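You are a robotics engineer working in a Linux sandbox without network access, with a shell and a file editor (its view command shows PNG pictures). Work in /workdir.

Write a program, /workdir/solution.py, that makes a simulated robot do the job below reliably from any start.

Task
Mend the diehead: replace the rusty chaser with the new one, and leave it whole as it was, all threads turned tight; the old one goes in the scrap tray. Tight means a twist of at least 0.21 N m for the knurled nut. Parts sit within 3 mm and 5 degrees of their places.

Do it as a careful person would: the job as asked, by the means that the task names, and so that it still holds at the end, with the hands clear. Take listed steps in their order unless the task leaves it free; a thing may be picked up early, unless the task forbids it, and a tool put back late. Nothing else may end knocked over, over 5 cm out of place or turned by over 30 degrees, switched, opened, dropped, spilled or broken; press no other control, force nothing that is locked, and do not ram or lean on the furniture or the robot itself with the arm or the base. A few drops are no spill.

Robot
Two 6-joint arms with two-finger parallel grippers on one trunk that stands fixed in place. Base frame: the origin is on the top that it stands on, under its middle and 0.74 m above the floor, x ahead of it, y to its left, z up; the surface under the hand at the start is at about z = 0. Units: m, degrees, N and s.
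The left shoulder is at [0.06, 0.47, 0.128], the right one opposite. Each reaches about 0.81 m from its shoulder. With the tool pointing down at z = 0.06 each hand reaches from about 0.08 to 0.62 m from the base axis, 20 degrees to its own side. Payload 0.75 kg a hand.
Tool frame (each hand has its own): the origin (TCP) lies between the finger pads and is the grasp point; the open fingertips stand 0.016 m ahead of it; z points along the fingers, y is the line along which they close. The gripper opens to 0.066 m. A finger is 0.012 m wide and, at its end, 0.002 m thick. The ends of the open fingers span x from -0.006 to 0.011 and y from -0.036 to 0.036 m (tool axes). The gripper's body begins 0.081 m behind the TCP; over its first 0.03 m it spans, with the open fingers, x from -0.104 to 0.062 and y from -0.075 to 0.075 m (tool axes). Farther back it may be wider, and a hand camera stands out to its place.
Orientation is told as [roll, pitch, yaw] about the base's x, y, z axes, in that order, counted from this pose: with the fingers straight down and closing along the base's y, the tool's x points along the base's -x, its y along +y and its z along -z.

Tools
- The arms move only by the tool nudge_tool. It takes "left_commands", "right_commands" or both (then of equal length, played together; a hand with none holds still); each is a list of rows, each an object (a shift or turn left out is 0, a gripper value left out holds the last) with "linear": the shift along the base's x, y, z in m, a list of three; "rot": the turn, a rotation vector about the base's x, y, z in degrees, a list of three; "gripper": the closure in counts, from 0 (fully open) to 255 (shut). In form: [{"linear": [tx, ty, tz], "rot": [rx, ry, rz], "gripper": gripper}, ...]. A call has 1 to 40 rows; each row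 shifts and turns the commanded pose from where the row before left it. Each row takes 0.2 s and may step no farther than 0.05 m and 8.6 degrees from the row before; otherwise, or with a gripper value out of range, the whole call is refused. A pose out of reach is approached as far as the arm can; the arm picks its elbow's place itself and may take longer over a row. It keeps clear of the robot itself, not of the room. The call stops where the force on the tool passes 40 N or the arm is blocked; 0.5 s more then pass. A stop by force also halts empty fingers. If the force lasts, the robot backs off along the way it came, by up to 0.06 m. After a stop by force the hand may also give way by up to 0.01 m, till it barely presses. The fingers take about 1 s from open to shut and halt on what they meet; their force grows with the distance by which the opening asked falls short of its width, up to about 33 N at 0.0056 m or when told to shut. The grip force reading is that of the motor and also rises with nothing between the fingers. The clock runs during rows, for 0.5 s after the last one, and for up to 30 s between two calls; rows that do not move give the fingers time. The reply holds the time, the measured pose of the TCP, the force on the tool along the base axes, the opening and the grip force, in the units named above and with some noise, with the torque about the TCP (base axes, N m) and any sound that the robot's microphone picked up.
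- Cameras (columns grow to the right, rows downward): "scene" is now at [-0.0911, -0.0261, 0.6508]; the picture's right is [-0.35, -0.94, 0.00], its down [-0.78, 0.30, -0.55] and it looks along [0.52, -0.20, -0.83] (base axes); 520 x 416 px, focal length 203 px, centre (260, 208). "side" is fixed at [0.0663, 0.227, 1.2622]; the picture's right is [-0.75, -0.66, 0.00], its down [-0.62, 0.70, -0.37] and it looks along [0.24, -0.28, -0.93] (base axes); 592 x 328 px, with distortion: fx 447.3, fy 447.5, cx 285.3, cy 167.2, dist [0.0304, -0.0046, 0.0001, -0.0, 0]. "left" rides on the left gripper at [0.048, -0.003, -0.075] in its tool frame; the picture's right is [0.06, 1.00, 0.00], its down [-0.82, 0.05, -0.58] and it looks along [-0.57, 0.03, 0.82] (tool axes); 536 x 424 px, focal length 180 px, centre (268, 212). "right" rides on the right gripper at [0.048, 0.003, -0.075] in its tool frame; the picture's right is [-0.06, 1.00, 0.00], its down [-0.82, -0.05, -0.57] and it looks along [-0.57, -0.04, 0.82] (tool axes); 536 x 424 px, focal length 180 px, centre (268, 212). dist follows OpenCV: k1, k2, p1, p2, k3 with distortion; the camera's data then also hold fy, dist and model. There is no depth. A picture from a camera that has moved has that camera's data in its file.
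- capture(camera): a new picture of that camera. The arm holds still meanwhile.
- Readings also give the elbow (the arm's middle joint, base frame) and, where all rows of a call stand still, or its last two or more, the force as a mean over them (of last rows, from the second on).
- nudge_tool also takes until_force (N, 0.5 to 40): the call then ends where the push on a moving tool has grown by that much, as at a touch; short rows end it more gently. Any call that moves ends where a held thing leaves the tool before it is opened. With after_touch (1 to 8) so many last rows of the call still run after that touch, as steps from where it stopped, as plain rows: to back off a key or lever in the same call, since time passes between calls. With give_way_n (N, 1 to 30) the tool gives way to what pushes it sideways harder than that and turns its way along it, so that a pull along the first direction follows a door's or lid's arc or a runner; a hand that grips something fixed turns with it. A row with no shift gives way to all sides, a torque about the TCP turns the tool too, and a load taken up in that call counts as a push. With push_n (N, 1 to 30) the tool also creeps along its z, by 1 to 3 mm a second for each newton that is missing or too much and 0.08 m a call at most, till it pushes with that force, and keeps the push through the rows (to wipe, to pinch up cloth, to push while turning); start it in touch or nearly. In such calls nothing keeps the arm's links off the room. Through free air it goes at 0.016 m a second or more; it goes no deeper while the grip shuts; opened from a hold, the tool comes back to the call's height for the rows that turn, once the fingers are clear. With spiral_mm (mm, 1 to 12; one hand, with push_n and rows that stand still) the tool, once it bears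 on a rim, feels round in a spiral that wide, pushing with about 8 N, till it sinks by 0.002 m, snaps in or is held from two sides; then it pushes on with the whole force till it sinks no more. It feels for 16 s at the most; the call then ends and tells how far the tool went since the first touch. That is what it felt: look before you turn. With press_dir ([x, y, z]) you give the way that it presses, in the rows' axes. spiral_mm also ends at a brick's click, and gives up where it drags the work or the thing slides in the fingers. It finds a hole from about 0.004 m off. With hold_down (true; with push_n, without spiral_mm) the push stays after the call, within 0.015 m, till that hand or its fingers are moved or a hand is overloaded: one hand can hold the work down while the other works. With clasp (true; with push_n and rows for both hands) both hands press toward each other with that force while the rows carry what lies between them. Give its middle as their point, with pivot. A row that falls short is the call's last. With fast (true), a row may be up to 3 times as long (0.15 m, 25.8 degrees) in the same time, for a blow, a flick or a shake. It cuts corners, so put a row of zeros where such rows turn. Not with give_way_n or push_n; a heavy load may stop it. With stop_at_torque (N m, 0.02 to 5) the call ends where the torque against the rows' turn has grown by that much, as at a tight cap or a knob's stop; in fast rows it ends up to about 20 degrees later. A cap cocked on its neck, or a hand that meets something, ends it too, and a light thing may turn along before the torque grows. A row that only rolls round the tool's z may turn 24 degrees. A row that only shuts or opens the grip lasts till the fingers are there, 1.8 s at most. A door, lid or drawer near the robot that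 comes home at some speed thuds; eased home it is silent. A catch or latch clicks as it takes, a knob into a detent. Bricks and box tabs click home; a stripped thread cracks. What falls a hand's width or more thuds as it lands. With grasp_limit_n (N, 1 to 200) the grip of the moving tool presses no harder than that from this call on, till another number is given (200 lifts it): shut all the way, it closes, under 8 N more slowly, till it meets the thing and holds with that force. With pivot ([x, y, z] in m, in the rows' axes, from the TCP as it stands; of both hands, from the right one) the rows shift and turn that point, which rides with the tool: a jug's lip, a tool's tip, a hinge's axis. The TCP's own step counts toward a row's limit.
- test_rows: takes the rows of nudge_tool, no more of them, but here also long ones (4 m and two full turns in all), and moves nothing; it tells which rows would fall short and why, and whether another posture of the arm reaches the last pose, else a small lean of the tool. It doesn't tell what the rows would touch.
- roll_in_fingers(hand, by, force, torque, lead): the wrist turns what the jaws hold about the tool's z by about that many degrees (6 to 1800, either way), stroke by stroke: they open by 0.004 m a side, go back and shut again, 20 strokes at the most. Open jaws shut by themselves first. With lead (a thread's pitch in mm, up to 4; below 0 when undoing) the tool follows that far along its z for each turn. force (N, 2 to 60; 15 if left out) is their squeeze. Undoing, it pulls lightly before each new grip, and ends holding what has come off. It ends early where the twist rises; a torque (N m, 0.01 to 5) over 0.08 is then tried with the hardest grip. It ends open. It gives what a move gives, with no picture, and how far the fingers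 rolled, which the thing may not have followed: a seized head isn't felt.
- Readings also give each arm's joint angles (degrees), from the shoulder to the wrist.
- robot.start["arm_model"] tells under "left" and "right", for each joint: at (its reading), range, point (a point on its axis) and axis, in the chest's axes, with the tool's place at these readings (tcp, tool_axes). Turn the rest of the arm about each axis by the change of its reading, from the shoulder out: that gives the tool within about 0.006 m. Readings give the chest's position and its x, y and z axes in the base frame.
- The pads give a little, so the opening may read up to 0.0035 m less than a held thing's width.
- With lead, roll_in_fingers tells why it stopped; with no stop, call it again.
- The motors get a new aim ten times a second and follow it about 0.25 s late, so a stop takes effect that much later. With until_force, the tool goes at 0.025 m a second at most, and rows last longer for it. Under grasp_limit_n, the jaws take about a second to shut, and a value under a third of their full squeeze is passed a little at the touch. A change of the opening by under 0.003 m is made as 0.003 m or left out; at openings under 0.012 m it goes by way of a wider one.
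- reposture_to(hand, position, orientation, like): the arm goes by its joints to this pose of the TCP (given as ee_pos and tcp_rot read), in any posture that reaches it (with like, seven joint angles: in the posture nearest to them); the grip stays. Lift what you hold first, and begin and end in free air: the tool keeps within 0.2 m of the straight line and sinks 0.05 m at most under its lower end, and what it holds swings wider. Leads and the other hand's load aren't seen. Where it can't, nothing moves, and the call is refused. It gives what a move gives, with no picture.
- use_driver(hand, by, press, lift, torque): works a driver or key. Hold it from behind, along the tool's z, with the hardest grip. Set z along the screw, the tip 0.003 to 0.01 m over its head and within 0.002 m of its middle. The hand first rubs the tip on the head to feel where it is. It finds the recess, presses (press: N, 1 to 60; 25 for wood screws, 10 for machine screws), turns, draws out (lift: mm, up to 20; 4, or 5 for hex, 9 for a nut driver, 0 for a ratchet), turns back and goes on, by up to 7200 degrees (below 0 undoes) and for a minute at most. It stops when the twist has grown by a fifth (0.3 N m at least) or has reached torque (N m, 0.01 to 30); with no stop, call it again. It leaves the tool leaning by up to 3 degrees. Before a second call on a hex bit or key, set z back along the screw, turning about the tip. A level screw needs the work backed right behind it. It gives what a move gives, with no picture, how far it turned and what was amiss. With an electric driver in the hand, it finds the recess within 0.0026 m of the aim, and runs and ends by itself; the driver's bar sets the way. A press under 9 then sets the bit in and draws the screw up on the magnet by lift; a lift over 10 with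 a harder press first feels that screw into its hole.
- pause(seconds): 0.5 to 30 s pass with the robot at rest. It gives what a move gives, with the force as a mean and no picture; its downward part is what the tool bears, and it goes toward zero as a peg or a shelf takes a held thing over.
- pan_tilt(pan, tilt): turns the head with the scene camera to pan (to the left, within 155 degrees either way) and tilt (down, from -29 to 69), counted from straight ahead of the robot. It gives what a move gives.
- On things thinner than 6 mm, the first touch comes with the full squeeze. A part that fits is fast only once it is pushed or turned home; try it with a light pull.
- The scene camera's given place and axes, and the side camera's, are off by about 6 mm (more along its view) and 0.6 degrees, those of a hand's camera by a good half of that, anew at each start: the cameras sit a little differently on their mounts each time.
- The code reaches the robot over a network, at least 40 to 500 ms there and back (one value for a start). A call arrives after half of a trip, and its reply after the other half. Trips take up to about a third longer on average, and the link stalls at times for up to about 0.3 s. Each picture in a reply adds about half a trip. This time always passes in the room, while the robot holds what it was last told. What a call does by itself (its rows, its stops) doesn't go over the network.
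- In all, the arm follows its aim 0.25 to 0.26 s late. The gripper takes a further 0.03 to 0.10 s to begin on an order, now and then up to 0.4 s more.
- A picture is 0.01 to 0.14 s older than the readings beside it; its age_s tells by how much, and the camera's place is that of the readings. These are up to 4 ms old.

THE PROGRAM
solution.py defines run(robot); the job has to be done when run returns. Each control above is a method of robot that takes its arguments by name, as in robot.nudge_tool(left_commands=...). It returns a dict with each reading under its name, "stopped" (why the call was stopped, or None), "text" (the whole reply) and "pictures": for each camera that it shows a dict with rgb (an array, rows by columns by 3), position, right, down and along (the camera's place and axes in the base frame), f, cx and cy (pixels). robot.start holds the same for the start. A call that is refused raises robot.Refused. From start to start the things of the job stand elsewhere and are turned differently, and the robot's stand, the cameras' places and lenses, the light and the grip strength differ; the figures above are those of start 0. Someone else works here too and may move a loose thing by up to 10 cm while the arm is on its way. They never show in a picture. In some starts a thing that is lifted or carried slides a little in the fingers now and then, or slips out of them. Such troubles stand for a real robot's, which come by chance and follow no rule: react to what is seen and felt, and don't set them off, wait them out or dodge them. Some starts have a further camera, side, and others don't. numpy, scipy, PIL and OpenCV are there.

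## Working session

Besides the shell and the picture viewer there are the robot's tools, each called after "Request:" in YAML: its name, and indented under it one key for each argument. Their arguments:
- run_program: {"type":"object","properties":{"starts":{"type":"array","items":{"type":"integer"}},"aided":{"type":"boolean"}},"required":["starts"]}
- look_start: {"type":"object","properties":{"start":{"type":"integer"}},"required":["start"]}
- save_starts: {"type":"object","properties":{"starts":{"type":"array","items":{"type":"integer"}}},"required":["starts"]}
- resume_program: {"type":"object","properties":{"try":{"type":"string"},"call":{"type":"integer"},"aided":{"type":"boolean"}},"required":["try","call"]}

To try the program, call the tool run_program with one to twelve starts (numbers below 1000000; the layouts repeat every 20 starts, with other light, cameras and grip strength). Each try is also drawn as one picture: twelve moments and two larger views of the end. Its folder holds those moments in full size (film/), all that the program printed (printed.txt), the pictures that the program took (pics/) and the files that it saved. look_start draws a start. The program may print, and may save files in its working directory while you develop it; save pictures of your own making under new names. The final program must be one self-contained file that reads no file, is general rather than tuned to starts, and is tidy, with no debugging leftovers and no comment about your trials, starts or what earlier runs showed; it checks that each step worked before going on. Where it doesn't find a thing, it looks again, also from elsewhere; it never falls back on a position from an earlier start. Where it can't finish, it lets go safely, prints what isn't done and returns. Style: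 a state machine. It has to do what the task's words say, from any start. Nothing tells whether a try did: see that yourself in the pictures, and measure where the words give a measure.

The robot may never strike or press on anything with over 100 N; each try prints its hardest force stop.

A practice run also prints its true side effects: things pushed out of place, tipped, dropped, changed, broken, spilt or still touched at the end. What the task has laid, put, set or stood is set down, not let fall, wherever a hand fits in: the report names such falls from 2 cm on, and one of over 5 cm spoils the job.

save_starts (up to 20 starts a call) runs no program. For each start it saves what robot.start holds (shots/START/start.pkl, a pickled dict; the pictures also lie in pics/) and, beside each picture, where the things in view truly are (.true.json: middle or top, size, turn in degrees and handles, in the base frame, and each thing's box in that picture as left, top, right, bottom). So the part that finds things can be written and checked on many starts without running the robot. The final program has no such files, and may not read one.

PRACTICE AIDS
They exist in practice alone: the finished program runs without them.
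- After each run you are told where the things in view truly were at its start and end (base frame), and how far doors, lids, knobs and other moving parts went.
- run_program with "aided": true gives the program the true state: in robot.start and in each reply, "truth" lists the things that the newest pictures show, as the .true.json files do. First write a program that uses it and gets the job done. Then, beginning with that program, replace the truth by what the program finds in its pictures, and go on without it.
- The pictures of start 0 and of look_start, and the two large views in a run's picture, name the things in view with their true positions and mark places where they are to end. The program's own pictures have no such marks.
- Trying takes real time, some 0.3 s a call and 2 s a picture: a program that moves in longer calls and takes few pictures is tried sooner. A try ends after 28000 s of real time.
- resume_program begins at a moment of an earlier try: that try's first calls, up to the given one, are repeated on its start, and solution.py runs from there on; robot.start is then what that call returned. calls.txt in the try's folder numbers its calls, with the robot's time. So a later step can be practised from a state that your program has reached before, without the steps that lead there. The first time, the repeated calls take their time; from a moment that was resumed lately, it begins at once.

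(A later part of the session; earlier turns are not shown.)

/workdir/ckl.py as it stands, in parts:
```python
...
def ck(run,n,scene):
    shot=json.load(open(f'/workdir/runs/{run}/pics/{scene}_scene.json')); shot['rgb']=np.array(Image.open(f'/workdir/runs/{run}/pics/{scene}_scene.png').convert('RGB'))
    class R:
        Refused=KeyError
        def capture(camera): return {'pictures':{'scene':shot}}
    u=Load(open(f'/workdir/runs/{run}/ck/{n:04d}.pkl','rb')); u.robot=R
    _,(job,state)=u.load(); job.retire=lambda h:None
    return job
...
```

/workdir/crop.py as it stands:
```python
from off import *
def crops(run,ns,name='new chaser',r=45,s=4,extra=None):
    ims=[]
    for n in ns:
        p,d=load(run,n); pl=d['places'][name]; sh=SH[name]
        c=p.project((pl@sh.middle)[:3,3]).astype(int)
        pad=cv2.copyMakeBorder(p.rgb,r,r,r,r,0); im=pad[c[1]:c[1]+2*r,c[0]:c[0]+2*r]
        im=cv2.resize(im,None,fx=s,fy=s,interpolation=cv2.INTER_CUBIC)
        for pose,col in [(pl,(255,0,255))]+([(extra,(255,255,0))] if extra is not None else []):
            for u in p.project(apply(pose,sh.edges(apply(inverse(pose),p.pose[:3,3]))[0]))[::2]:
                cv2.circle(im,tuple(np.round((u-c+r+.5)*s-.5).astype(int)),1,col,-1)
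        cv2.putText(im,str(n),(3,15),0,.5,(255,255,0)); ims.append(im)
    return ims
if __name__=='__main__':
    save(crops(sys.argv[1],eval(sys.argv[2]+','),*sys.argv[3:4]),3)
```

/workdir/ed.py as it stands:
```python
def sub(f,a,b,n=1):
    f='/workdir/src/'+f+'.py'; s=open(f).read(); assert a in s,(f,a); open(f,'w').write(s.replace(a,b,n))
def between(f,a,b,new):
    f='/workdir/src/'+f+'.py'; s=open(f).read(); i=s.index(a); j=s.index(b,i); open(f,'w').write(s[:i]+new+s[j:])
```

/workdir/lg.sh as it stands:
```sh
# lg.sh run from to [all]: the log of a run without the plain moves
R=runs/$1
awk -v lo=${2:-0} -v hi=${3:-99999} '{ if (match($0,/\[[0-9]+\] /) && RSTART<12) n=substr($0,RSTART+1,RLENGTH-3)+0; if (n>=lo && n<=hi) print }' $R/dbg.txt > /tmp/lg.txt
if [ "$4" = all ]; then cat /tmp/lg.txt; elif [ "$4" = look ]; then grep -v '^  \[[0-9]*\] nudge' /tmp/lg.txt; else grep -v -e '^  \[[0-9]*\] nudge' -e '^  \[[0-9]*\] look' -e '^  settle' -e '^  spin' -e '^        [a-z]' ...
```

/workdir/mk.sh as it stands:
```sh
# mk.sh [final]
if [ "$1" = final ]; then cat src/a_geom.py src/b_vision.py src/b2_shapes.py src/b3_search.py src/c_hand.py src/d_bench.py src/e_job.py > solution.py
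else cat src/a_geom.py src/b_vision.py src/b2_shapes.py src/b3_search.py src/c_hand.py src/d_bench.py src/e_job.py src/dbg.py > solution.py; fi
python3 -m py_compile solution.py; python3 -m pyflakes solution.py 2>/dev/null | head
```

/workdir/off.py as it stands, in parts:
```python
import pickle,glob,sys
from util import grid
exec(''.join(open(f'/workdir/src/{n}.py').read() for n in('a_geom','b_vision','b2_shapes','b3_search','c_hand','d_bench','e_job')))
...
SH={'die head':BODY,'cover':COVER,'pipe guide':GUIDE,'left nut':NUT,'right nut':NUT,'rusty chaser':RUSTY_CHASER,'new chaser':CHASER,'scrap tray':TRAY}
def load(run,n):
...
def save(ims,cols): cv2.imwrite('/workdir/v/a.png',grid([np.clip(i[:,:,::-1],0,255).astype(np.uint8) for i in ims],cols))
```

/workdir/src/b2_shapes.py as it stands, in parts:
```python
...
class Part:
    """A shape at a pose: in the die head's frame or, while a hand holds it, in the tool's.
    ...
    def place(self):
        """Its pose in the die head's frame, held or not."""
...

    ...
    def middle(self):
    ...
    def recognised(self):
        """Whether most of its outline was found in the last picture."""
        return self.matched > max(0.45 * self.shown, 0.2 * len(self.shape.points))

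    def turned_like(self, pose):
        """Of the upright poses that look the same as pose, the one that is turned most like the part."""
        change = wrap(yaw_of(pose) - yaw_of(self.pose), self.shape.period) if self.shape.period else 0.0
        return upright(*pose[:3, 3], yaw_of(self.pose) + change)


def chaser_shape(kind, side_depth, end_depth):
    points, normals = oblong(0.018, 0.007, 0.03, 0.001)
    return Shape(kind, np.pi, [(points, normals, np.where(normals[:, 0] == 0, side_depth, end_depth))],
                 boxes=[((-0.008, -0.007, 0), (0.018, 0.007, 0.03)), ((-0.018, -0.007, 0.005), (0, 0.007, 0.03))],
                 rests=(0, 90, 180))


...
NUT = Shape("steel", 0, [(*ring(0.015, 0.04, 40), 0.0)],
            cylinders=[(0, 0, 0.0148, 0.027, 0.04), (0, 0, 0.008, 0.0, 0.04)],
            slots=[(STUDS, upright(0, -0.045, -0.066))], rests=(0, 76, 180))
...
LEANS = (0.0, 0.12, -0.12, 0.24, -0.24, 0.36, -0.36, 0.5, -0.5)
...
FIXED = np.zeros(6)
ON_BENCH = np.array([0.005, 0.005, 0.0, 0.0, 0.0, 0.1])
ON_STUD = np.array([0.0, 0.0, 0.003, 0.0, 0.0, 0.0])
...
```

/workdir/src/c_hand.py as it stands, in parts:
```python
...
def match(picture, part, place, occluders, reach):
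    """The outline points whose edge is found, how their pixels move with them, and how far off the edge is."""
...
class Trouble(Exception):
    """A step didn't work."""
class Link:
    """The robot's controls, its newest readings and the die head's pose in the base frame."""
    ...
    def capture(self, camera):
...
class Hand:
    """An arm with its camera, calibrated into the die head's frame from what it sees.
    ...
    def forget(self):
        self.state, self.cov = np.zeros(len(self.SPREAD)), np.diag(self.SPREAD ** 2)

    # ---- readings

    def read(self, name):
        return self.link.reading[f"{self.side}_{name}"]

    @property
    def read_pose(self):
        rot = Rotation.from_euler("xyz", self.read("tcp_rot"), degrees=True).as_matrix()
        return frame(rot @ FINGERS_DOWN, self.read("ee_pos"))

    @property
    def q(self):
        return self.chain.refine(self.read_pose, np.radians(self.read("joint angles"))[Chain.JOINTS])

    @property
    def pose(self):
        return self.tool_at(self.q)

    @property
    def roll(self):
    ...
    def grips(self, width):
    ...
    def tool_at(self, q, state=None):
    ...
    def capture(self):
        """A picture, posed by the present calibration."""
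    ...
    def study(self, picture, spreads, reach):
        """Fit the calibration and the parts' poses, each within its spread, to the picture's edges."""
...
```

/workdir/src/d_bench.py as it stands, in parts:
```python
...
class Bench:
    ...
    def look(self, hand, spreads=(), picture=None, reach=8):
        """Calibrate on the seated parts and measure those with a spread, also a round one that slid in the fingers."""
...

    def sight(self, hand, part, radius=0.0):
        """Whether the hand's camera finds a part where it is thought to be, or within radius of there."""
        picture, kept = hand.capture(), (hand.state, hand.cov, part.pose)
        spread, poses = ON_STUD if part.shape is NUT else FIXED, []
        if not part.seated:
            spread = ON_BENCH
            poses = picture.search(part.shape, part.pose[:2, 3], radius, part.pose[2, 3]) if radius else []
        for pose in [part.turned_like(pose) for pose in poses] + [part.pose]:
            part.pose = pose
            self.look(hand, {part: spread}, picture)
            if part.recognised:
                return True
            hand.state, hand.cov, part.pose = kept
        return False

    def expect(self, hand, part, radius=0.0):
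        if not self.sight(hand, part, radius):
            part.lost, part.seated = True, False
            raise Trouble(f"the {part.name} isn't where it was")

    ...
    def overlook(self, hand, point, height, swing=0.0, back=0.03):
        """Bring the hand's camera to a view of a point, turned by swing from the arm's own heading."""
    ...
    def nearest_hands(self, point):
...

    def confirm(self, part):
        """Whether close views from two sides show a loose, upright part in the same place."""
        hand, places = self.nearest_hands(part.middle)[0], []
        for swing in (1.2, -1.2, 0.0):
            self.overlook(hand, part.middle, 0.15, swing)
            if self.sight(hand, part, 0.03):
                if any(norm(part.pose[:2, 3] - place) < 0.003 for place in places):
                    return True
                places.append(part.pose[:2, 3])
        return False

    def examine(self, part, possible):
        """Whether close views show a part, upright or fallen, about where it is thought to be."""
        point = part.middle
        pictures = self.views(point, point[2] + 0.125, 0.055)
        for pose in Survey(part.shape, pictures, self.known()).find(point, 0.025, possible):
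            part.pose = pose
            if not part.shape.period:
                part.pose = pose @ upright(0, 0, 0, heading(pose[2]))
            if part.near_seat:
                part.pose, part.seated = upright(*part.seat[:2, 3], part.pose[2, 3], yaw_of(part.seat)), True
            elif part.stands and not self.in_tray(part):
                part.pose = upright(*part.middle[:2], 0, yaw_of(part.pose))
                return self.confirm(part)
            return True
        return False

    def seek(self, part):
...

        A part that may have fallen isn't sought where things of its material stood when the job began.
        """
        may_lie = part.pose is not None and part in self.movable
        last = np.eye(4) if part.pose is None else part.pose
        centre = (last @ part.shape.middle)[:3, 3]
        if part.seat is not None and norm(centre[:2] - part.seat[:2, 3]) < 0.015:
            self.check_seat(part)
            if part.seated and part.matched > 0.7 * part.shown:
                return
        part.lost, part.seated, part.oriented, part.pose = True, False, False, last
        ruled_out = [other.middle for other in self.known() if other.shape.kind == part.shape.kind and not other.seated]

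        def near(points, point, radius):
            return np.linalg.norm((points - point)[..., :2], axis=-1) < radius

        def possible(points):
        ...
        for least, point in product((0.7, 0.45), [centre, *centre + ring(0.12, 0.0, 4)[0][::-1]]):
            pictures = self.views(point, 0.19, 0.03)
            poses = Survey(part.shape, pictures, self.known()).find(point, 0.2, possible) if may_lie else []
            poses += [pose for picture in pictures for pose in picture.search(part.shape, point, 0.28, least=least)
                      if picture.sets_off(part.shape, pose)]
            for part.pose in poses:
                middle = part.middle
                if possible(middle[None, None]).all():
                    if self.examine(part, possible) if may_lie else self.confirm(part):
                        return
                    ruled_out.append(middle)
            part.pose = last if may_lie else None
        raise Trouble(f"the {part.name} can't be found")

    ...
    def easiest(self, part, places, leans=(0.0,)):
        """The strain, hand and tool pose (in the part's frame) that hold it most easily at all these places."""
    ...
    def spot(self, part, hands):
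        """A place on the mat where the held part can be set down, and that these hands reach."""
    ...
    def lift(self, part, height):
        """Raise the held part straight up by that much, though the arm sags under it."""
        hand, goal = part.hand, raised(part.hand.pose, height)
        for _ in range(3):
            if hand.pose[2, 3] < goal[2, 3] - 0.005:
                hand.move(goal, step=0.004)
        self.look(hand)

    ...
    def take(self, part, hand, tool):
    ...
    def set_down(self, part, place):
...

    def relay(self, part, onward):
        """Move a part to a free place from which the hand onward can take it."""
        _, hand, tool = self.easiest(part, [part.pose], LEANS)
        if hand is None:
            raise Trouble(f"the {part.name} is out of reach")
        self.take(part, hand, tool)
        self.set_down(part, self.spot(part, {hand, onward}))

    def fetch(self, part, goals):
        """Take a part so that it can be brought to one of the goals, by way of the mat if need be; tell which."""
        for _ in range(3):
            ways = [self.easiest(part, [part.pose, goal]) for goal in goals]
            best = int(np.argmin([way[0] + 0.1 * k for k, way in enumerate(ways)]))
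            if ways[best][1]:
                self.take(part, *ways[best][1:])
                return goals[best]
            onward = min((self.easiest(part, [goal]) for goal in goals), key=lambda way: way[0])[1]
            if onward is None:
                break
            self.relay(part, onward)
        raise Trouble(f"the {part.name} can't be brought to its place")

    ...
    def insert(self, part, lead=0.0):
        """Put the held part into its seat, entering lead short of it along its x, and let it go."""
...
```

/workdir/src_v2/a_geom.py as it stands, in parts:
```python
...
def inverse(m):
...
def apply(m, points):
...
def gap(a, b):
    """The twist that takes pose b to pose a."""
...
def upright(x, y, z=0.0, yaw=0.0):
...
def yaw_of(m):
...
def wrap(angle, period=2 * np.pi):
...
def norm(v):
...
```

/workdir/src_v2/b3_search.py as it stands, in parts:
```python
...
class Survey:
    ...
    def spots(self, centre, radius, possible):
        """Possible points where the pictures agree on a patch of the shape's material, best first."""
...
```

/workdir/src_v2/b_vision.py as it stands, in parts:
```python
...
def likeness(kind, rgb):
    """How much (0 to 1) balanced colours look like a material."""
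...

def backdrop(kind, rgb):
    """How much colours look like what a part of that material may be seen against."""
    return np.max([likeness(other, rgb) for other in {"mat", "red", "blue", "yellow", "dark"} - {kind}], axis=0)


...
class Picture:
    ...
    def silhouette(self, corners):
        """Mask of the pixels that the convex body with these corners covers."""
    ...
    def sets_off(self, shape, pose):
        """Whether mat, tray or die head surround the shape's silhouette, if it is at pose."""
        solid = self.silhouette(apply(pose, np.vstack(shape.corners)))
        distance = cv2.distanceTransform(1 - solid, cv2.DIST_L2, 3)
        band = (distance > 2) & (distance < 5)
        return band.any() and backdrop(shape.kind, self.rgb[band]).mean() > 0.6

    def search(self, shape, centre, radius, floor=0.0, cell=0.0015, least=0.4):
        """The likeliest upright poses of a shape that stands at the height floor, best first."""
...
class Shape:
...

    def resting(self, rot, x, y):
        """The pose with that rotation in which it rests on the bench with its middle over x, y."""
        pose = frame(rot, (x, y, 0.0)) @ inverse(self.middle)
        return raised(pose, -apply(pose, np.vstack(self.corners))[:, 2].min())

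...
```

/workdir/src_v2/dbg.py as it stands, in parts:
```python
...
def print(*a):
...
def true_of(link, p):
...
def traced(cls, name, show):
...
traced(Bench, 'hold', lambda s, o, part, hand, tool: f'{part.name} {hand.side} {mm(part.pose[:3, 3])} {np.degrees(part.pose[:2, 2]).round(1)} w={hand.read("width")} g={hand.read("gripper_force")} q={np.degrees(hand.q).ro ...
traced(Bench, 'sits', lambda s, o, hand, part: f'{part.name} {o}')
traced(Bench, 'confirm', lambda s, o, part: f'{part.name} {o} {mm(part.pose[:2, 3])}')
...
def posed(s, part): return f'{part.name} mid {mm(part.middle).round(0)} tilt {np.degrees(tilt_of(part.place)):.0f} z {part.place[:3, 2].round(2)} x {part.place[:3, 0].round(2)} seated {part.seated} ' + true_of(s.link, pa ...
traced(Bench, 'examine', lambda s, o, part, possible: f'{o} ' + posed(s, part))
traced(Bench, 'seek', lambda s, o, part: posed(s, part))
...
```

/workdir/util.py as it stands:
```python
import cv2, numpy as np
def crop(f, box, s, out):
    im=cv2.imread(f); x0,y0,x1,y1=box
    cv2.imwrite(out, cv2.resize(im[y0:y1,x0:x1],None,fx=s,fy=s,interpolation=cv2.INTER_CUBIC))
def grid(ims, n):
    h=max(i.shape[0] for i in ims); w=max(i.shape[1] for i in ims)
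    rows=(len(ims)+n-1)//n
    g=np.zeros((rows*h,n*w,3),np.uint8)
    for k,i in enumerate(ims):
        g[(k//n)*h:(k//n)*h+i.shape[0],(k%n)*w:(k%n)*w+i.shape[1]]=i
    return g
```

View /workdir/v/a.png

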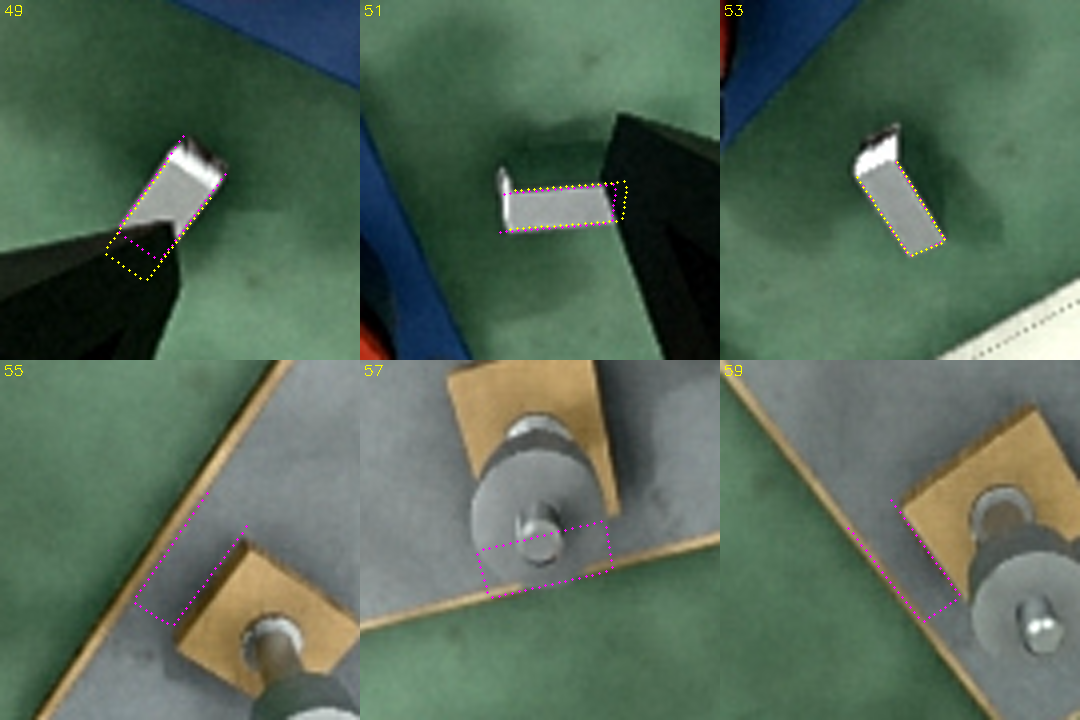

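```bash
cd /workdir && cat > t25.py <<'EOF'
from off import *
import re
rows=[]
for f in sorted(glob.glob('runs/02[3-7]*/dbg.txt')+glob.glob('runs/03[45]*/dbg.txt')):
    run=f.split('/')[1]; L=open(f).read().split('\n'); last={}
    for i,l in enumerate(L):
        m=re.match(r'\s+\[(\d+)\] look',l)
        if m and i+1<len(L):
            k=re.match(r'\s{8}([a-z ]+) \[.*err \[(.*?)\] Tyaw \S+ Ttilt (\d+)',L[i+1])
            if k: last[int(m[1])]=(k[1],np.linalg.norm(np.array(k[2].split(),float)),int(k[3]),l)
            else: last.pop(int(m[1]),None)
    for n,(name,err,tilt,l) in last.items():
        p,d=load(run,n); pl=d['places'][name]; sh=SH[name]
        if pl[2,3]>.01: continue
        a,b=map(int,re.findall(name.replace(' ','')[:5]+r':(\d+)/(\d+)',l)[-1])
        if not a>max(.45*b,.2*len(sh.points)): continue
        solid=p.silhouette(apply(pl,np.vstack(sh.corners))); dist=cv2.distanceTransform(1-solid,cv2.DIST_L2,3); band=(dist>2)&(dist<5)&~p.covered
        if not band.any(): continue
        rgb=p.rgb[band]; r,g,bl=rgb.T
        green=(g>1.12*r)&(g>1.06*bl)
        rows.append((name,run,n,err,tilt,backdrop(sh.kind,rgb).mean(),np.maximum(green,backdrop(sh.kind,rgb)).mean(),likeness(sh.kind,rgb).mean(),a,b,d['tool'][2,3]))
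pickle.dump(rows,open('/tmp/t25.pkl','wb'))
for name in sorted(set(r[0] for r in rows)):
    g=np.array([r[5:8] for r in rows if r[0]==name and r[3]<12 and r[4]<10])
    print(name,len(g),'backdrop',np.percentile(g[:,0],[0,1,5,50]),'green',np.percentile(g[:,1],[0,1,5,50]),'own',np.percentile(g[:,2],[50,95,99,100]))
    for r in rows:
        if r[0]==name and (r[3]>=4 or r[4]>=10): print('    ',r[1],r[2],'err %.0f tilt %d  %.2f %.2f %.2f %d/%d z %.3f'%r[3:])
EOF
python3 t25.py
```

```text
cover 154 backdrop [0.43 0.49 0.62 0.95] green [0.54 0.55 0.7  0.97] own [0.   0.12 0.25 0.28]
     027_start17 279 err 6 tilt 0  0.99 1.00 0.00 115/119 z 0.059
     027_start17 368 err 6 tilt 0  1.00 1.00 0.00 116/120 z 0.062
     027_start17 371 err 6 tilt 0  0.88 0.95 0.00 103/112 z 0.024
     027_start3 511 err 6 tilt 5  0.83 0.89 0.01 106/132 z 0.147
     027_start3 513 err 6 tilt 5  0.76 0.79 0.05 82/132 z 0.153
     027_start3 599 err 6 tilt 5  0.63 0.72 0.07 67/121 z 0.059
     027_start3 602 err 6 tilt 5  0.52 0.61 0.19 57/109 z 0.027
     027_start3 615 err 7 tilt 5  0.54 0.62 0.19 57/109 z 0.027
     027_start3 627 err 7 tilt 6  0.43 0.54 0.28 56/113 z 0.027
     027_start3 638 err 7 tilt 6  0.59 0.67 0.15 68/119 z 0.054
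     027_start3 641 err 7 tilt 6  0.51 0.56 0.22 60/114 z 0.028
     027_start3 659 err 7 tilt 6  0.47 0.55 0.26 55/112 z 0.027
     027_start3 665 err 6 tilt 6  0.63 0.72 0.09 69/119 z 0.055
     027_start3 668 err 7 tilt 6  0.53 0.58 0.21 60/114 z 0.028
     027_start3 681 err 6 tilt 6  0.63 0.72 0.10 69/118 z 0.055
     027_start3 684 err 7 tilt 6  0.53 0.58 0.24 58/113 z 0.028
     035_start217 283 err 4 tilt 0  0.97 0.98 0.00 113/120 z 0.058
left nut 135 backdrop [0.63 0.66 0.69 0.93] green [0.99 0.99 1.   1.  ] own [0. 0. 0. 0.]
new chaser 405 backdrop [0.22 0.35 0.49 0.83] green [0.87 0.9  0.97 1.  ] own [0.   0.01 0.09 0.12]
     023_start0 27 err 6 tilt 0  0.77 0.89 0.10 81/100 z 0.149
     023_start0 294 err 9 tilt 0  0.73 0.87 0.12 85/100 z 0.107
     023_start17 35 err 4 tilt 0  0.56 1.00 0.00 42/50 z 0.137
     023_start7 45 err 403 tilt 0  0.74 0.75 0.22 48/100 z 0.150
     023_start7 75 err 413 tilt 0  0.66 0.76 0.23 48/100 z 0.146
     023_start7 79 err 423 tilt 0  0.72 0.77 0.22 48/100 z 0.149
     023_start7 95 err 386 tilt 0  0.82 0.86 0.12 67/100 z 0.144
     023_start7 115 err 413 tilt 0  0.67 0.76 0.24 47/100 z 0.145
     023_start7 119 err 413 tilt 0  0.73 0.78 0.23 47/100 z 0.150
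     023_start7 132 err 217 tilt 0  0.25 0.28 0.47 66/100 z 0.151
     023_start7 134 err 187 tilt 0  0.30 0.32 0.47 64/100 z 0.150
     023_start7 151 err 389 tilt 0  0.80 0.84 0.11 76/100 z 0.147
     023_start7 177 err 366 tilt 0  0.71 0.72 0.17 58/98 z 0.152
     023_start7 179 err 375 tilt 0  0.86 0.91 0.08 61/74 z 0.137
     023_start7 181 err 359 tilt 0  0.54 0.54 0.45 59/100 z 0.159
     023_start7 201 err 413 tilt 0  0.69 0.75 0.23 46/100 z 0.151
     023_start7 233 err 413 tilt 0  0.71 0.76 0.23 47/100 z 0.150
     023_start8 297 err 9 tilt 0  0.70 0.88 0.10 86/100 z 0.110
     024_start11 293 err 10 tilt 0  0.78 0.90 0.10 85/100 z 0.109
     024_start12 320 err 10 tilt 0  0.83 0.93 0.07 86/100 z 0.110
     024_start2 434 err 4 tilt 0  0.96 1.00 0.00 86/100 z 0.035
     024_start2 524 err 4 tilt 0  0.95 1.00 0.00 75/100 z 0.034
     024_start2 612 err 4 tilt 0  0.95 1.00 0.00 74/100 z 0.036
     024_start2 700 err 4 tilt 0  0.96 1.00 0.00 85/100 z 0.035
     024_start2 777 err 4 tilt 0  0.88 1.00 0.00 97/100 z 0.065
     024_start2 789 err 5 tilt 0  0.95 1.00 0.00 76/100 z 0.036
     024_start4 341 err 8 tilt 0  0.64 0.97 0.06 89/100 z 0.111
     024_start7 352 err 9 tilt 0  0.82 0.92 0.09 83/100 z 0.110
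     025_start16 296 err 11 tilt 0  0.67 0.92 0.07 74/86 z 0.105
     027_start17 50 err 9 tilt 0  0.68 1.00 0.00 47/62 z 0.149
     027_start17 328 err 5 tilt 0  0.80 1.00 0.00 86/86 z 0.065
     035_start212 315 err 4 tilt 0  0.70 1.00 0.00 86/86 z 0.034
     035_start217 49 err 8 tilt 0  0.22 1.00 0.00 52/55 z 0.149
     035_start217 51 err 4 tilt 0  0.33 1.00 0.00 59/63 z 0.147
     035_start217 55 err 182 tilt 0  0.48 0.53 0.30 76/86 z 0.149
     035_start217 57 err 187 tilt 0  0.34 0.34 0.53 69/100 z 0.150
     035_start217 59 err 188 tilt 0  0.34 0.36 0.36 67/86 z 0.151
     035_start217 319 err 181 tilt 0  0.15 0.17 0.39 70/86 z 0.105
     035_start217 324 err 186 tilt 0  0.13 0.19 0.33 67/86 z 0.106
     035_start217 353 err 10 tilt 0  0.54 1.00 0.00 56/57 z 0.145
     035_start217 355 err 4 tilt 0  0.66 1.00 0.00 50/57 z 0.152
pipe guide 138 backdrop [0.69 0.69 0.71 0.8 ] green [1. 1. 1. 1.] own [0. 0. 0. 0.]
right nut 133 backdrop [0.61 0.64 0.75 0.92] green [0.99 1.   1.   1.  ] own [0. 0. 0. 0.]
     027_start17 256 err 4 tilt 0  0.88 1.00 0.00 40/40 z 0.067
rusty chaser 104 backdrop [0.34 0.38 0.47 1.  ] green [0.99 0.99 1.   1.  ] own [0.   0.02 0.07 0.09]
     034_start207 328 err 4 tilt 0  0.79 0.99 0.00 84/100 z 0.036
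scrap tray 170 backdrop [0.66 0.67 0.73 0.89] green [0.97 0.98 0.99 1.  ] own [0.   0.05 0.06 0.06]
```

```bash
cd /workdir && W=170 sh lg.sh 035_start212 300 345 look | head -70; python3 -c "
from crop import *
save(crops('035_start212',(312,315),r=90,s=2)+crops('025_start16',(296,),r=60,s=3)+crops('024_start12',(320,),r=60,s=3)+crops('035_start217',(353,355)),3)"
```

```text
  [302] look r [-113.  -20.  104.] d [-0.3 -0.2 -0.1] [-0.   0.  -0.1] diehe:35/36 newch:86/86
        new chaser [-139.2   17.2    0. ]  yaw 124.9 | err [-1.  0.  0.] Tyaw -55.0 Ttilt 0
  * [303] greyness 0.0
  [307] look r [-165.   56.  104.] d [-0.4  0.1 -0.4] [ 0.1  0.1 -0. ] diehe:17/35 newch:86/86
        new chaser [-139.1   16.5    0. ]  yaw 124.4 | err [-1. -0.  0.] Tyaw -55.0 Ttilt 0
  * [308] greyness 1.0
CK 308 fit_new_chaser t=643.0 cpu=34
  [312] look r [-140.   19.   72.] d [-1.4 -0.3 -0.7] [ 0.   0.2 -0.1] diehe:29/35 newch:86/86
        new chaser [-140.6   17.2    0. ]  yaw -55.4 | err [-3.  0.  0.] Tyaw -55.0 Ttilt 0
  settle 1 [0.4 0.1 0.3] [-0.1  0.1  0.2]
  [315] look r [-144.   20.   34.] d [-1.   0.1 -0.7] [0. 0. 0.] diehe:23/31 newch:86/86
        new chaser [-141.5   17.4    0. ]  yaw -55.3 | err [-4.  0.  0.] Tyaw -55.0 Ttilt 0
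  settle 3 [ 0.1  0.3 -0.9] [ 0.4 -0.1 -0.4]
  * [320] hold new chaser right [ 3.7  0.  34. ] [-0.4  0. ] w=0.0132 g=32.9 q=[ 73.  34.  77.  -2.  67. -51.]
  [322] look r [-143.   20.   58.] d [-0.1  0.  -0. ] [0. 0. 0.] diehe:25/34
  [326] look r [-20.  21.  94.] d [ 0.5 -0.1  0.2] [ 0.  -0.1 -0. ] diehe:65/69
  [328] look r [-20.  20.  79.] d [ 0.1 -0.  -0. ] [ 0. -0.  0.] diehe:63/66
  settle 1 [-0.4  0.3 -0. ] [ 0.1  0.1 -0.1]
  * [331] dip [-23.4  24.4  45.2][0.2 0.1][0.5, -1.1, 0.4]
  * [332] wiggle [-23.6  24.2  42.4][ 0.  -0.2][-1.7, -2.4, 0.8]
  * let_go new chaser [0.4 0.3 0.5] [ 0.3 -0.2  0.1] [0.5, -1.1, 10.7]
  [337] look r [-20.  24.  98.] d [ 0.1  0.  -0. ] [ 0. -0.  0.] diehe:63/66 newch:86/86
        new chaser [-24.2  24.   31.1] [0.1 0.1] yaw 135.0 | err [-0.  0.  1.] Tyaw 135.0 Ttilt 0
  * [337] sits new chaser True
CK 337 fit_cover t=691.6 cpu=36
  [341] look r [-212. -243.   56.] d [-1.1  0.3 -0.7] [-0.1  0.1  0.3] diehe:5/30 cover:114/119
        cover [-212.6 -244.     0. ]  yaw 0.3 | err [-2. -0. -0.] Tyaw -90.0 Ttilt 0
  settle 1 [ 0.2 -0.  -0.2] [-0.3 -0.1  0.3]
  [344] look r [-213. -243.   26.] d [-0.7  0.  -0.1] [-0.1  0.1  0.2] diehe:10/31 cover:106/113
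        cover [-213.4 -244.3    0. ]  yaw 0.6 | err [-2. -0. -0.] Tyaw -90.0 Ttilt 0
  settle 0 [0.8 0.6 1.2] [-0.1 -0.  -0.6]
```

View /workdir/v/a.png

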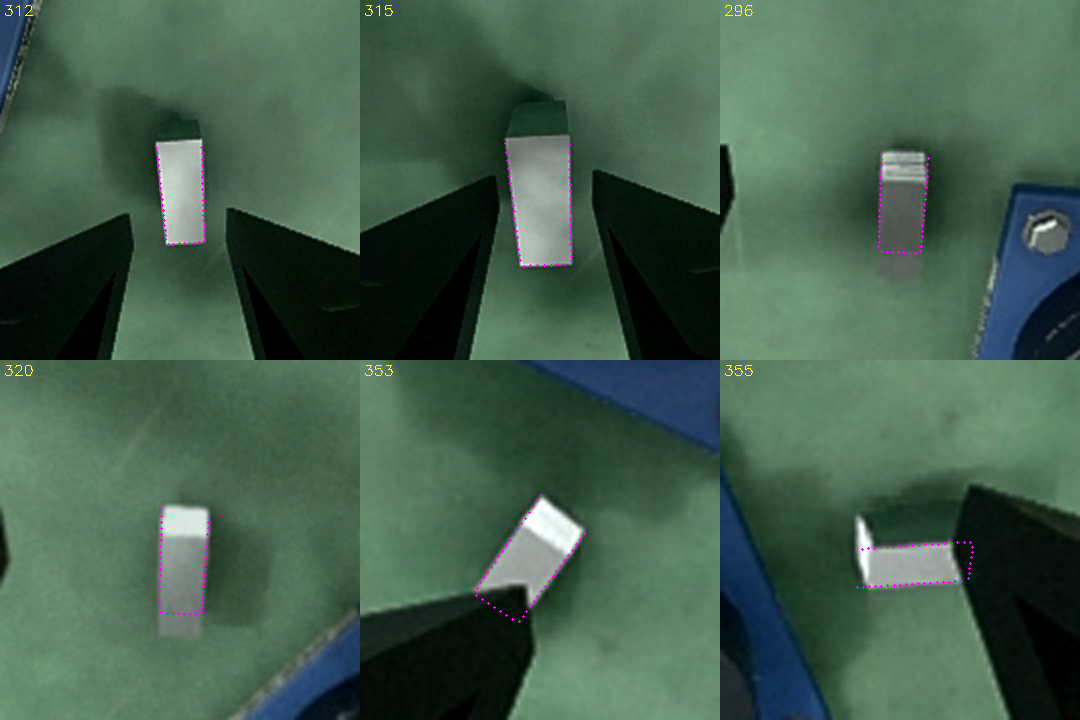

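```bash
cd /workdir && cat > refit.py <<'EOF'
from off import *
import re
st=pickle.load(open('shots/17/start.pkl','rb'))
class R: start=st; Refused=KeyError
def setup(run,n):
    p,d=load(run,n); p.q=d['q']; p.mount=d['mount']
    link=Link(R); link.origin=d['origin']; link.reading={d['side']+'_width':d['width'],**{k:v for k,v in st.items() if 'width' not in k}}
    h=Hand(link,d['side'])
    return p,d,h
def again(p,d,h,name,pose,reach):
    h.state,h.cov=d['state'].copy(),d['cov'].copy(); sp={}
    for nm,ps,s,held in d['parts']:
        q=Part(nm,SH[nm]); q.pose=ps; q.hand=h if held else None; sp[q]=s
        if nm==name: me=q; q.pose=ps if pose is None else pose
    h.study(p,sp,reach); return me,h.tool_at(p.q)
def looks(pat):
    for f in sorted(sum((glob.glob(f'runs/{x}*/dbg.txt') for x in pat),[])):
        run=f.split('/')[1]; L=open(f).read().split('\n'); last={}
        for i,l in enumerate(L):
            m=re.match(r'\s+\[(\d+)\] look',l)
            if m and i+1<len(L):
                k=re.match(r'\s{8}([a-z ]+) \[.*err \[(.*?)\] Tyaw \S+ Ttilt (\d+)',L[i+1])
                if k: last[int(m[1])]=(k[1],np.array(k[2].split(),float),int(k[3]))
                else: last.pop(int(m[1]),None)
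        for n,v in last.items(): yield (run,n,*v)
if __name__=='__main__':
    E=[]
    for run,n,name,err,tilt in looks(sys.argv[1:]):
        if np.linalg.norm(err)>15 or tilt>3: continue
        p,d,h=setup(run,n)
        if d['places'][name][2,3]>.01 or d['tool'][2,3]<.05: continue
        true=d['places'][name][:2,3]*1000-err[:2]; o=[]
        for reach in (8,16):
            me,t=again(p,d,h,name,None,reach); o+=[np.linalg.norm(me.pose[:2,3]*1000-true),me.matched,me.shown]
        E.append(o)
        if abs(o[0]-o[3])>1 or o[0]>5: print(run,n,name,np.round(o,1),flush=True)
    E=np.array(E); print(len(E),E.mean(0))
EOF
(timeout 570 python3 refit.py 024 025 > /tmp/o1.txt 2>&1 &); timeout 570 python3 refit.py 027 034 035; sleep 15; cat /tmp/o1.txt
```

```text
027_start1 570 rusty chaser [  1.1  86.  100.    6.2  74.  100. ]
027_start17 50 new chaser [ 9.5 48.  62.   9.5 48.  62. ]
027_start17 279 cover [  6.3 116.  119.    6.3 116.  119. ]
027_start17 328 new chaser [ 5.4 86.  86.   5.4 86.  86. ]
027_start17 368 cover [  6.3 116.  120.    6.3 116.  120. ]
027_start3 858 right nut [ 0.3 34.  40.   1.9 31.  40. ]
034_start203 489 right nut [ 1.  36.  40.   3.1 32.  40. ]
035_start216 321 new chaser [ 9.4 73.  86.   1.2 84.  86. ]
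035_start217 49 new chaser [ 8.2 52.  55.   8.2 52.  55. ]
035_start217 353 new chaser [10.4 57.  57.  10.4 57.  57. ]
466 [ 0.87 78.56 81.96  0.87 78.53 81.96]
025_start16 296 new chaser [10.6 73.  86.   1.  76.  86. ]
025_start17 48 new chaser [ 1.  54.  56.   2.6 59.  64. ]
412 [ 0.89 79.24 81.66  0.87 79.24 81.68]
```

```bash
cd /workdir && python3 - <<'EOF'
import pickle,numpy as np
np.set_printoptions(precision=2,suppress=True,linewidth=200)
rows=pickle.load(open('/tmp/t25.pkl','rb'))
for name in sorted(set(r[0] for r in rows)):
    g=np.array([r[8]/r[9] for r in rows if r[0]==name and r[3]<4 and r[4]<3 and r[10]>.13])
    print(name,len(g),np.sort(g)[:14])
print(np.sort([r[8]/r[9] for r in rows if r[3]>50]))
EOF
```

```text
cover 10 [0.86 0.94 0.95 0.97 0.98 0.99 0.99 0.99 1.   1.  ]
left nut 6 [1. 1. 1. 1. 1. 1.]
new chaser 104 [0.89 0.9  0.91 0.96 0.96 0.97 0.97 0.97 0.97 0.97 0.98 1.   1.   1.  ]
pipe guide 8 [0.99 0.99 1.   1.   1.   1.   1.   1.  ]
right nut 8 [1. 1. 1. 1. 1. 1. 1. 1.]
rusty chaser 31 [0.67 0.75 0.76 0.89 0.9  0.9  0.9  0.91 0.91 0.92 0.92 0.92 0.93 0.93]
scrap tray 126 [0.68 0.72 0.74 0.76 0.76 0.78 0.78 0.79 0.8  0.81 0.82 0.82 0.82 0.82]
[0.46 0.47 0.47 0.47 0.48 0.48 0.48 0.59 0.59 0.64 0.66 0.67 0.69 0.76 0.78 0.78 0.81 0.82 0.88]
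```

```bash
cd /workdir && cat > /tmp/e4.py <<'EOF'
import sys; sys.path.insert(0,'/workdir')
from ed import *
between('d_bench','    def sight(self, hand, part, radius=0.0):','    def expect(','''    def sight(self, hand, part, radius=0.0, picture=None):
        """Whether the hand's camera finds a part where it is thought to be, or within radius of there."""
        picture, fits = picture or hand.capture(), [(0, 0, hand.state, hand.cov, part.pose)]
        spread, poses = ON_STUD if part.shape is NUT else FIXED, []
        if not part.seated:
            spread = ON_BENCH
            poses = picture.search(part.shape, part.pose[:2, 3], radius, part.pose[2, 3]) if radius else []
        for part.pose in [part.pose] + [part.shape.turned_like(pose, part.pose) for pose in poses]:
            self.look(hand, {part: spread}, picture)
            if part.recognised:
                fits.append((part.matched, part.shown, hand.state, hand.cov, part.pose))
            hand.state, hand.cov = fits[0][2:4]
        part.matched, part.shown, hand.state, hand.cov, part.pose = max(fits, key=lambda found: found[0])
        return part.recognised

''')
between('d_bench','    def confirm(self, part):','    def examine(','''    def confirm(self, part):
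        """Whether close views from two sides clearly show a loose, upright part in the same place."""
        hand, poses = self.nearest_hands(part.middle)[0], []
        for swing in (1.2, -1.2, 0.0, 0.5, -0.5):
            self.overlook(hand, part.middle, 0.15, swing)
            picture = hand.capture()
            if self.sight(hand, part, 0.03, picture) and part.distinct and picture.sets_off(part.shape, part.pose):
                if any(norm(gap(part.pose, pose) * (1, 1, 0, 0, 0, 0.02)) < 0.003 for pose in poses):
                    return True
                poses.append(part.pose)
        return False

''')
sub('d_bench','def examine(self, part, possible):','def examine(self, part, possible, last):')
sub('d_bench','''                part.pose = upright(*part.middle[:2], 0, yaw_of(part.pose))
''','''                part.pose = part.shape.turned_like(upright(*part.middle[:2], 0, yaw_of(part.pose)), last)
''')
sub('d_bench','self.examine(part, possible) if','self.examine(part, possible, last) if')
sub('d_bench','if part.seated and part.matched > 0.7 * part.shown:','if part.seated and part.distinct:')
between('b2_shapes','    def turned_like(self, pose):','def chaser_shape','''    @property
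    def distinct(self):
        """Whether nearly all of its outline that was in sight was found."""
        return self.matched > 0.7 * self.shown


''')
sub('b2_shapes','"""Whether most of its outline was found in the last picture."""','"""Whether enough of its outline was found in the last picture."""')
sub('b_vision','''    def resting(self, rot, x, y):''','''    def turned_like(self, pose, other):
        """Of the upright poses that look the same as pose, the one that is turned most like the other pose."""
        change = wrap(yaw_of(pose) - yaw_of(other), self.period) if self.period else 0.0
        return upright(*pose[:3, 3], yaw_of(other) + change)

    def resting(self, rot, x, y):''')
sub('b_vision','''        band = (distance > 2) & (distance < 5)
        return band.any() and backdrop(shape.kind, self.rgb[band]).mean() > 0.6
''','''        band = self.rgb[(distance > 2) & (distance < 5)]
        shaded_mat = band[:, 1] > np.maximum(1.12 * band[:, 0], 1.06 * band[:, 2])
        return len(band) > 0 and np.maximum(shaded_mat, backdrop(shape.kind, band)).mean() > 0.6
''')
sub('dbg',"lambda s, o, part, possible:","lambda s, o, part, possible, last:")
sub('dbg',"traced(Bench, 'sits',","traced(Bench, 'sight', lambda s, o, hand, part, *a: f'{part.name} {o} {part.matched}/{part.shown} ' + true_of(s.link, part))\ntraced(Bench, 'sits',")
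EOF
python3 /tmp/e4.py && sh mk.sh && grep -n "turned_like" src/*.py; python3 - <<'EOF'
import pickle,numpy as np
rows=pickle.load(open('/tmp/t25.pkl','rb'))
print([(r[1],r[2],r[8],r[9]) for r in rows if r[0] in('scrap tray','rusty chaser') and r[10]>.13 and r[8]<.78*r[9]])
EOF
```

```text
src/b_vision.py:256:    def turned_like(self, pose, other):
src/d_bench.py:61:        for part.pose in [part.pose] + [part.shape.turned_like(pose, part.pose) for pose in poses]:
src/d_bench.py:136:                part.pose = part.shape.turned_like(upright(*part.middle[:2], 0, yaw_of(part.pose)), last)
[('023_start8', 33, 65, 86), ('024_start12', 33, 66, 92), ('024_start9', 35, 61, 90), ('027_start0', 1001, 75, 100), ('027_start1', 543, 76, 100), ('034_start200', 34, 65, 85), ('034_start200', 816, 67, 100), ('034_start209', 36, 67, 91)]
```

```bash
cd /workdir && cat > /tmp/e5.py <<'EOF'
import sys; sys.path.insert(0,'/workdir')
from ed import *
between('b2_shapes','    @property\n    def recognised(self):','def chaser_shape','''    @property
    def clarity(self):
        """The share of its outline in sight that was found in the last picture."""
        return self.matched / max(self.shown, 1)

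    @property
    def recognised(self):
        return self.clarity > 0.45 and self.matched > 0.2 * len(self.shape.points)


''')
sub('d_bench','if part.seated and part.distinct:','if part.seated and part.clarity > 0.7:')
sub('d_bench','''            if self.sight(hand, part, 0.03, picture) and part.distinct and picture.sets_off(part.shape, part.pose):
''','''            if self.sight(hand, part, 0.03, picture) and part.clarity > 0.6 and picture.sets_off(part.shape, part.pose):
''')
EOF
python3 /tmp/e5.py && sh mk.sh && grep -h "\] spot" runs/02[4-7]*/dbg.txt runs/03[45]*/dbg.txt > /tmp/spots.txt; cat > t26.py <<'EOF'
from ckl import *
import re
job=ck('027_start2',785,'776'); job.tried=[]
for p in job.movable+[job.tray]: p.lost=True
S={}
for l in open('/tmp/spots.txt'):
    m=re.search(r'spot (.*) base \[(.*?)\]',l); S.setdefault(m[1].split()[-1],[]).append(np.array(m[2].split(),float)/1000)
o=job.link.origin
for part in (job.cover,job.guide,job.nuts[0]):
    print(part.name); part.grip=part.grips[0]; sp=np.array(S[part.name.split()[-1]])
    for x in np.arange(.26,-.13,-.02):
        row=''
        for y in np.arange(.38,-.39,-.02):
            d=np.linalg.norm(sp-(x,y),axis=1).min()
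            if d>.1: row+='  '; continue
            part.pose=upright(*apply(inverse(o),(x,y,0)))
            ok=job.easiest(part,[part.pose],LEANS)[1] is not None
            row+=('o ' if d<.012 else '. ') if ok else '# '
        print('%5.2f'%x,row)
EOF
python3 t26.py
```

```text
cover
 0.26                                                                               
 0.24                                                               . . . .         
 0.22                                                           . . . . . . . .     
 0.20                                                           . . . . . . . .     
 0.18         . . . . .   . . .                               . . . . . . . . . .   
 0.16     . . . . . . . . . . . . .                   . . . . . . . . . o . . . .   
 0.14     . . . . . . . . . . . . . .               . . . . . . . . . o o . . . .   
 0.12   . . . . . . . . . . . . . . .               . . . . . . . . . . . . . . .   
 0.10   . . . . . o . . . . . . . . #               . . . . . . . . . . . . . . .   
 0.08   . . . . . o . . . . o . . . #             # # . . . o . . . . o . . . .     
 0.06   . . . . . . . . . . o . . . #               # . . . . . . . . o . . . . .   
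 0.04   . . . . . . . . . . o . . . #               # . . . o . . . . o . . . . .   
 0.02   . . . . o o . . . . . . . . #               # . . . . . . . . . o . . . .   
 0.00   . . . . . o . . . . o . . . .               # . . . o . . . . o . . . . .   
-0.02     . . . . . . . . . o . . . .               . . . . . . . . . . . . . .     
-0.04     . . . . . . . . . o . . . .               . . . . . . . . . . . . . .     
-0.06       . . . . . . . . . . . . .               . . . . . . . . . . . . .       
-0.08         . . . . . . . . . . . .                 . . . . . . . . . . .         
-0.10           . . . . . . . . . . .                     . . .                     
-0.12                 . . . . . . .                                                 
pipe guide
 0.26               . . . . . . . . .             . . . . . o . . . . . . .         
 0.24               . . . . . . . . .               . . . . o . o . . . . .         
 0.22               . . . . . . . . .               . . . . . o . . . . . .         
 0.20             . . . . . o . . . .             . . . . . o . . . . . .           
 0.18             . . . . . . . . . .               . . . . o . . . . . .           
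 0.16             . . . . o o . . . .               . . . . . . . . . .             
 0.14             . . . . . o . . . .               . . . . o . . . . .             
 0.12             . . . . . o . . . .               . . . . o . . . . .             
 0.10             . . . . . o . . . #               . . . . . . . . .               
 0.08             . . . . . o . . . #               # . . . . . . . .               
 0.06               . . . . . . . . #               # . . . . . . . .               
 0.04               . . . . . . . . #                 . . . . . . .                 
 0.02               . . . . . . . . #                     . . .                     
 0.00                 . . . . . . .                                                 
-0.02                     . . .                                                     
-0.04                                                                               
-0.06                                                                               
-0.08                                                                               
-0.10                                                                               
-0.12                                                                               
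left nut
 0.26     . . . . . . . . . . . . . . .             . . . . . . . . o o . . . .     
 0.24     . . . . o . . o . . . . . . .       . . . . . . . o . . . . . . . . .     
 0.22     . . . . . . . . . . . . . .       . . . . . . . . o . . . . . . . . . .   
 0.20     . . . . . . . . . . . . . .     . . . . . . . . . o . . . . o . . . . .   
 0.18       . . . . . . . . . . . . .   . . . . . . . . . . o . . . o . . . . . .   
 0.16       . . . . o . . . . . . . .   . . . . . o . . . . o . . . o o . . . . .   
 0.14       . . . . o . . . o . . . .   . . . . . . . . . . o . . . . . . . . . .   
 0.12       . . . . . . . . o . . . .     . . . . . . . . . o . . . . . . . . .     
 0.10       . . . . . . . . o . . . .     . . . . . . . . . o . . . . . . . . .     
 0.08         . . . . . . . o . . . .       . . . . . . . . . . . . . . . . .       
 0.06           . . . . . . o . . . .         . . . . . . . o . . . .               
 0.04               . . . . . . . . .               . . . . . . . . .               
 0.02               . . . . . . . . .               . . . . . . . . .               
 0.00               . . . . . . . . .               . . . . . . . . .               
-0.02                 . . . . . . .                   . . . . . . .                 
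-0.04                     . . .                           . . .                     
-0.06                                                                               
-0.08                                                                               
-0.10                                                                               
-0.12                                                                               
```

```bash
cd /workdir && cat > /tmp/e6.py <<'EOF'
import sys; sys.path.insert(0,'/workdir')
from ed import *
between('d_bench','    def relay(self, part, onward):','    def fetch(','''    def relay(self, part, onward):
        """Move a part to a free place from which the hand onward can take it."""
        for part.grip in part.grips[:2]:
            _, hand, tool = self.easiest(part, [part.pose], LEANS)
            if hand:
                self.take(part, hand, tool)
                self.set_down(part, self.spot(part, {hand, onward}))
                return
        raise Trouble(f"the {part.name} is out of reach")

''')
sub('d_bench','''        for _ in range(3):
            ways = [self.easiest(''','''        for _ in range(3):
            part.grip = part.grips[0]
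            ways = [self.easiest(''')
EOF
python3 /tmp/e6.py && sh mk.sh && cat > stress.txt <<'EOF'
{
0.267: [('fit_new_chaser','new chaser','lift',(0,0,0.02),(-30,20,0))],
0.3069: [('fit_nuts','left nut','lift',(0,0,0.02),(0,35,0))],
0.3363: [('remove_cover','cover','lift',(0.01,0.02,0.012),(0,0,0))],
0.3085: [('remove_guide','pipe guide','lift',(0.008,0,0.012),(0,0,0)), ('scrap_rusty_chaser','rusty chaser','lift',(0,0,0.012),(0,0,0))],
}
EOF
```

```text
(no output)
```

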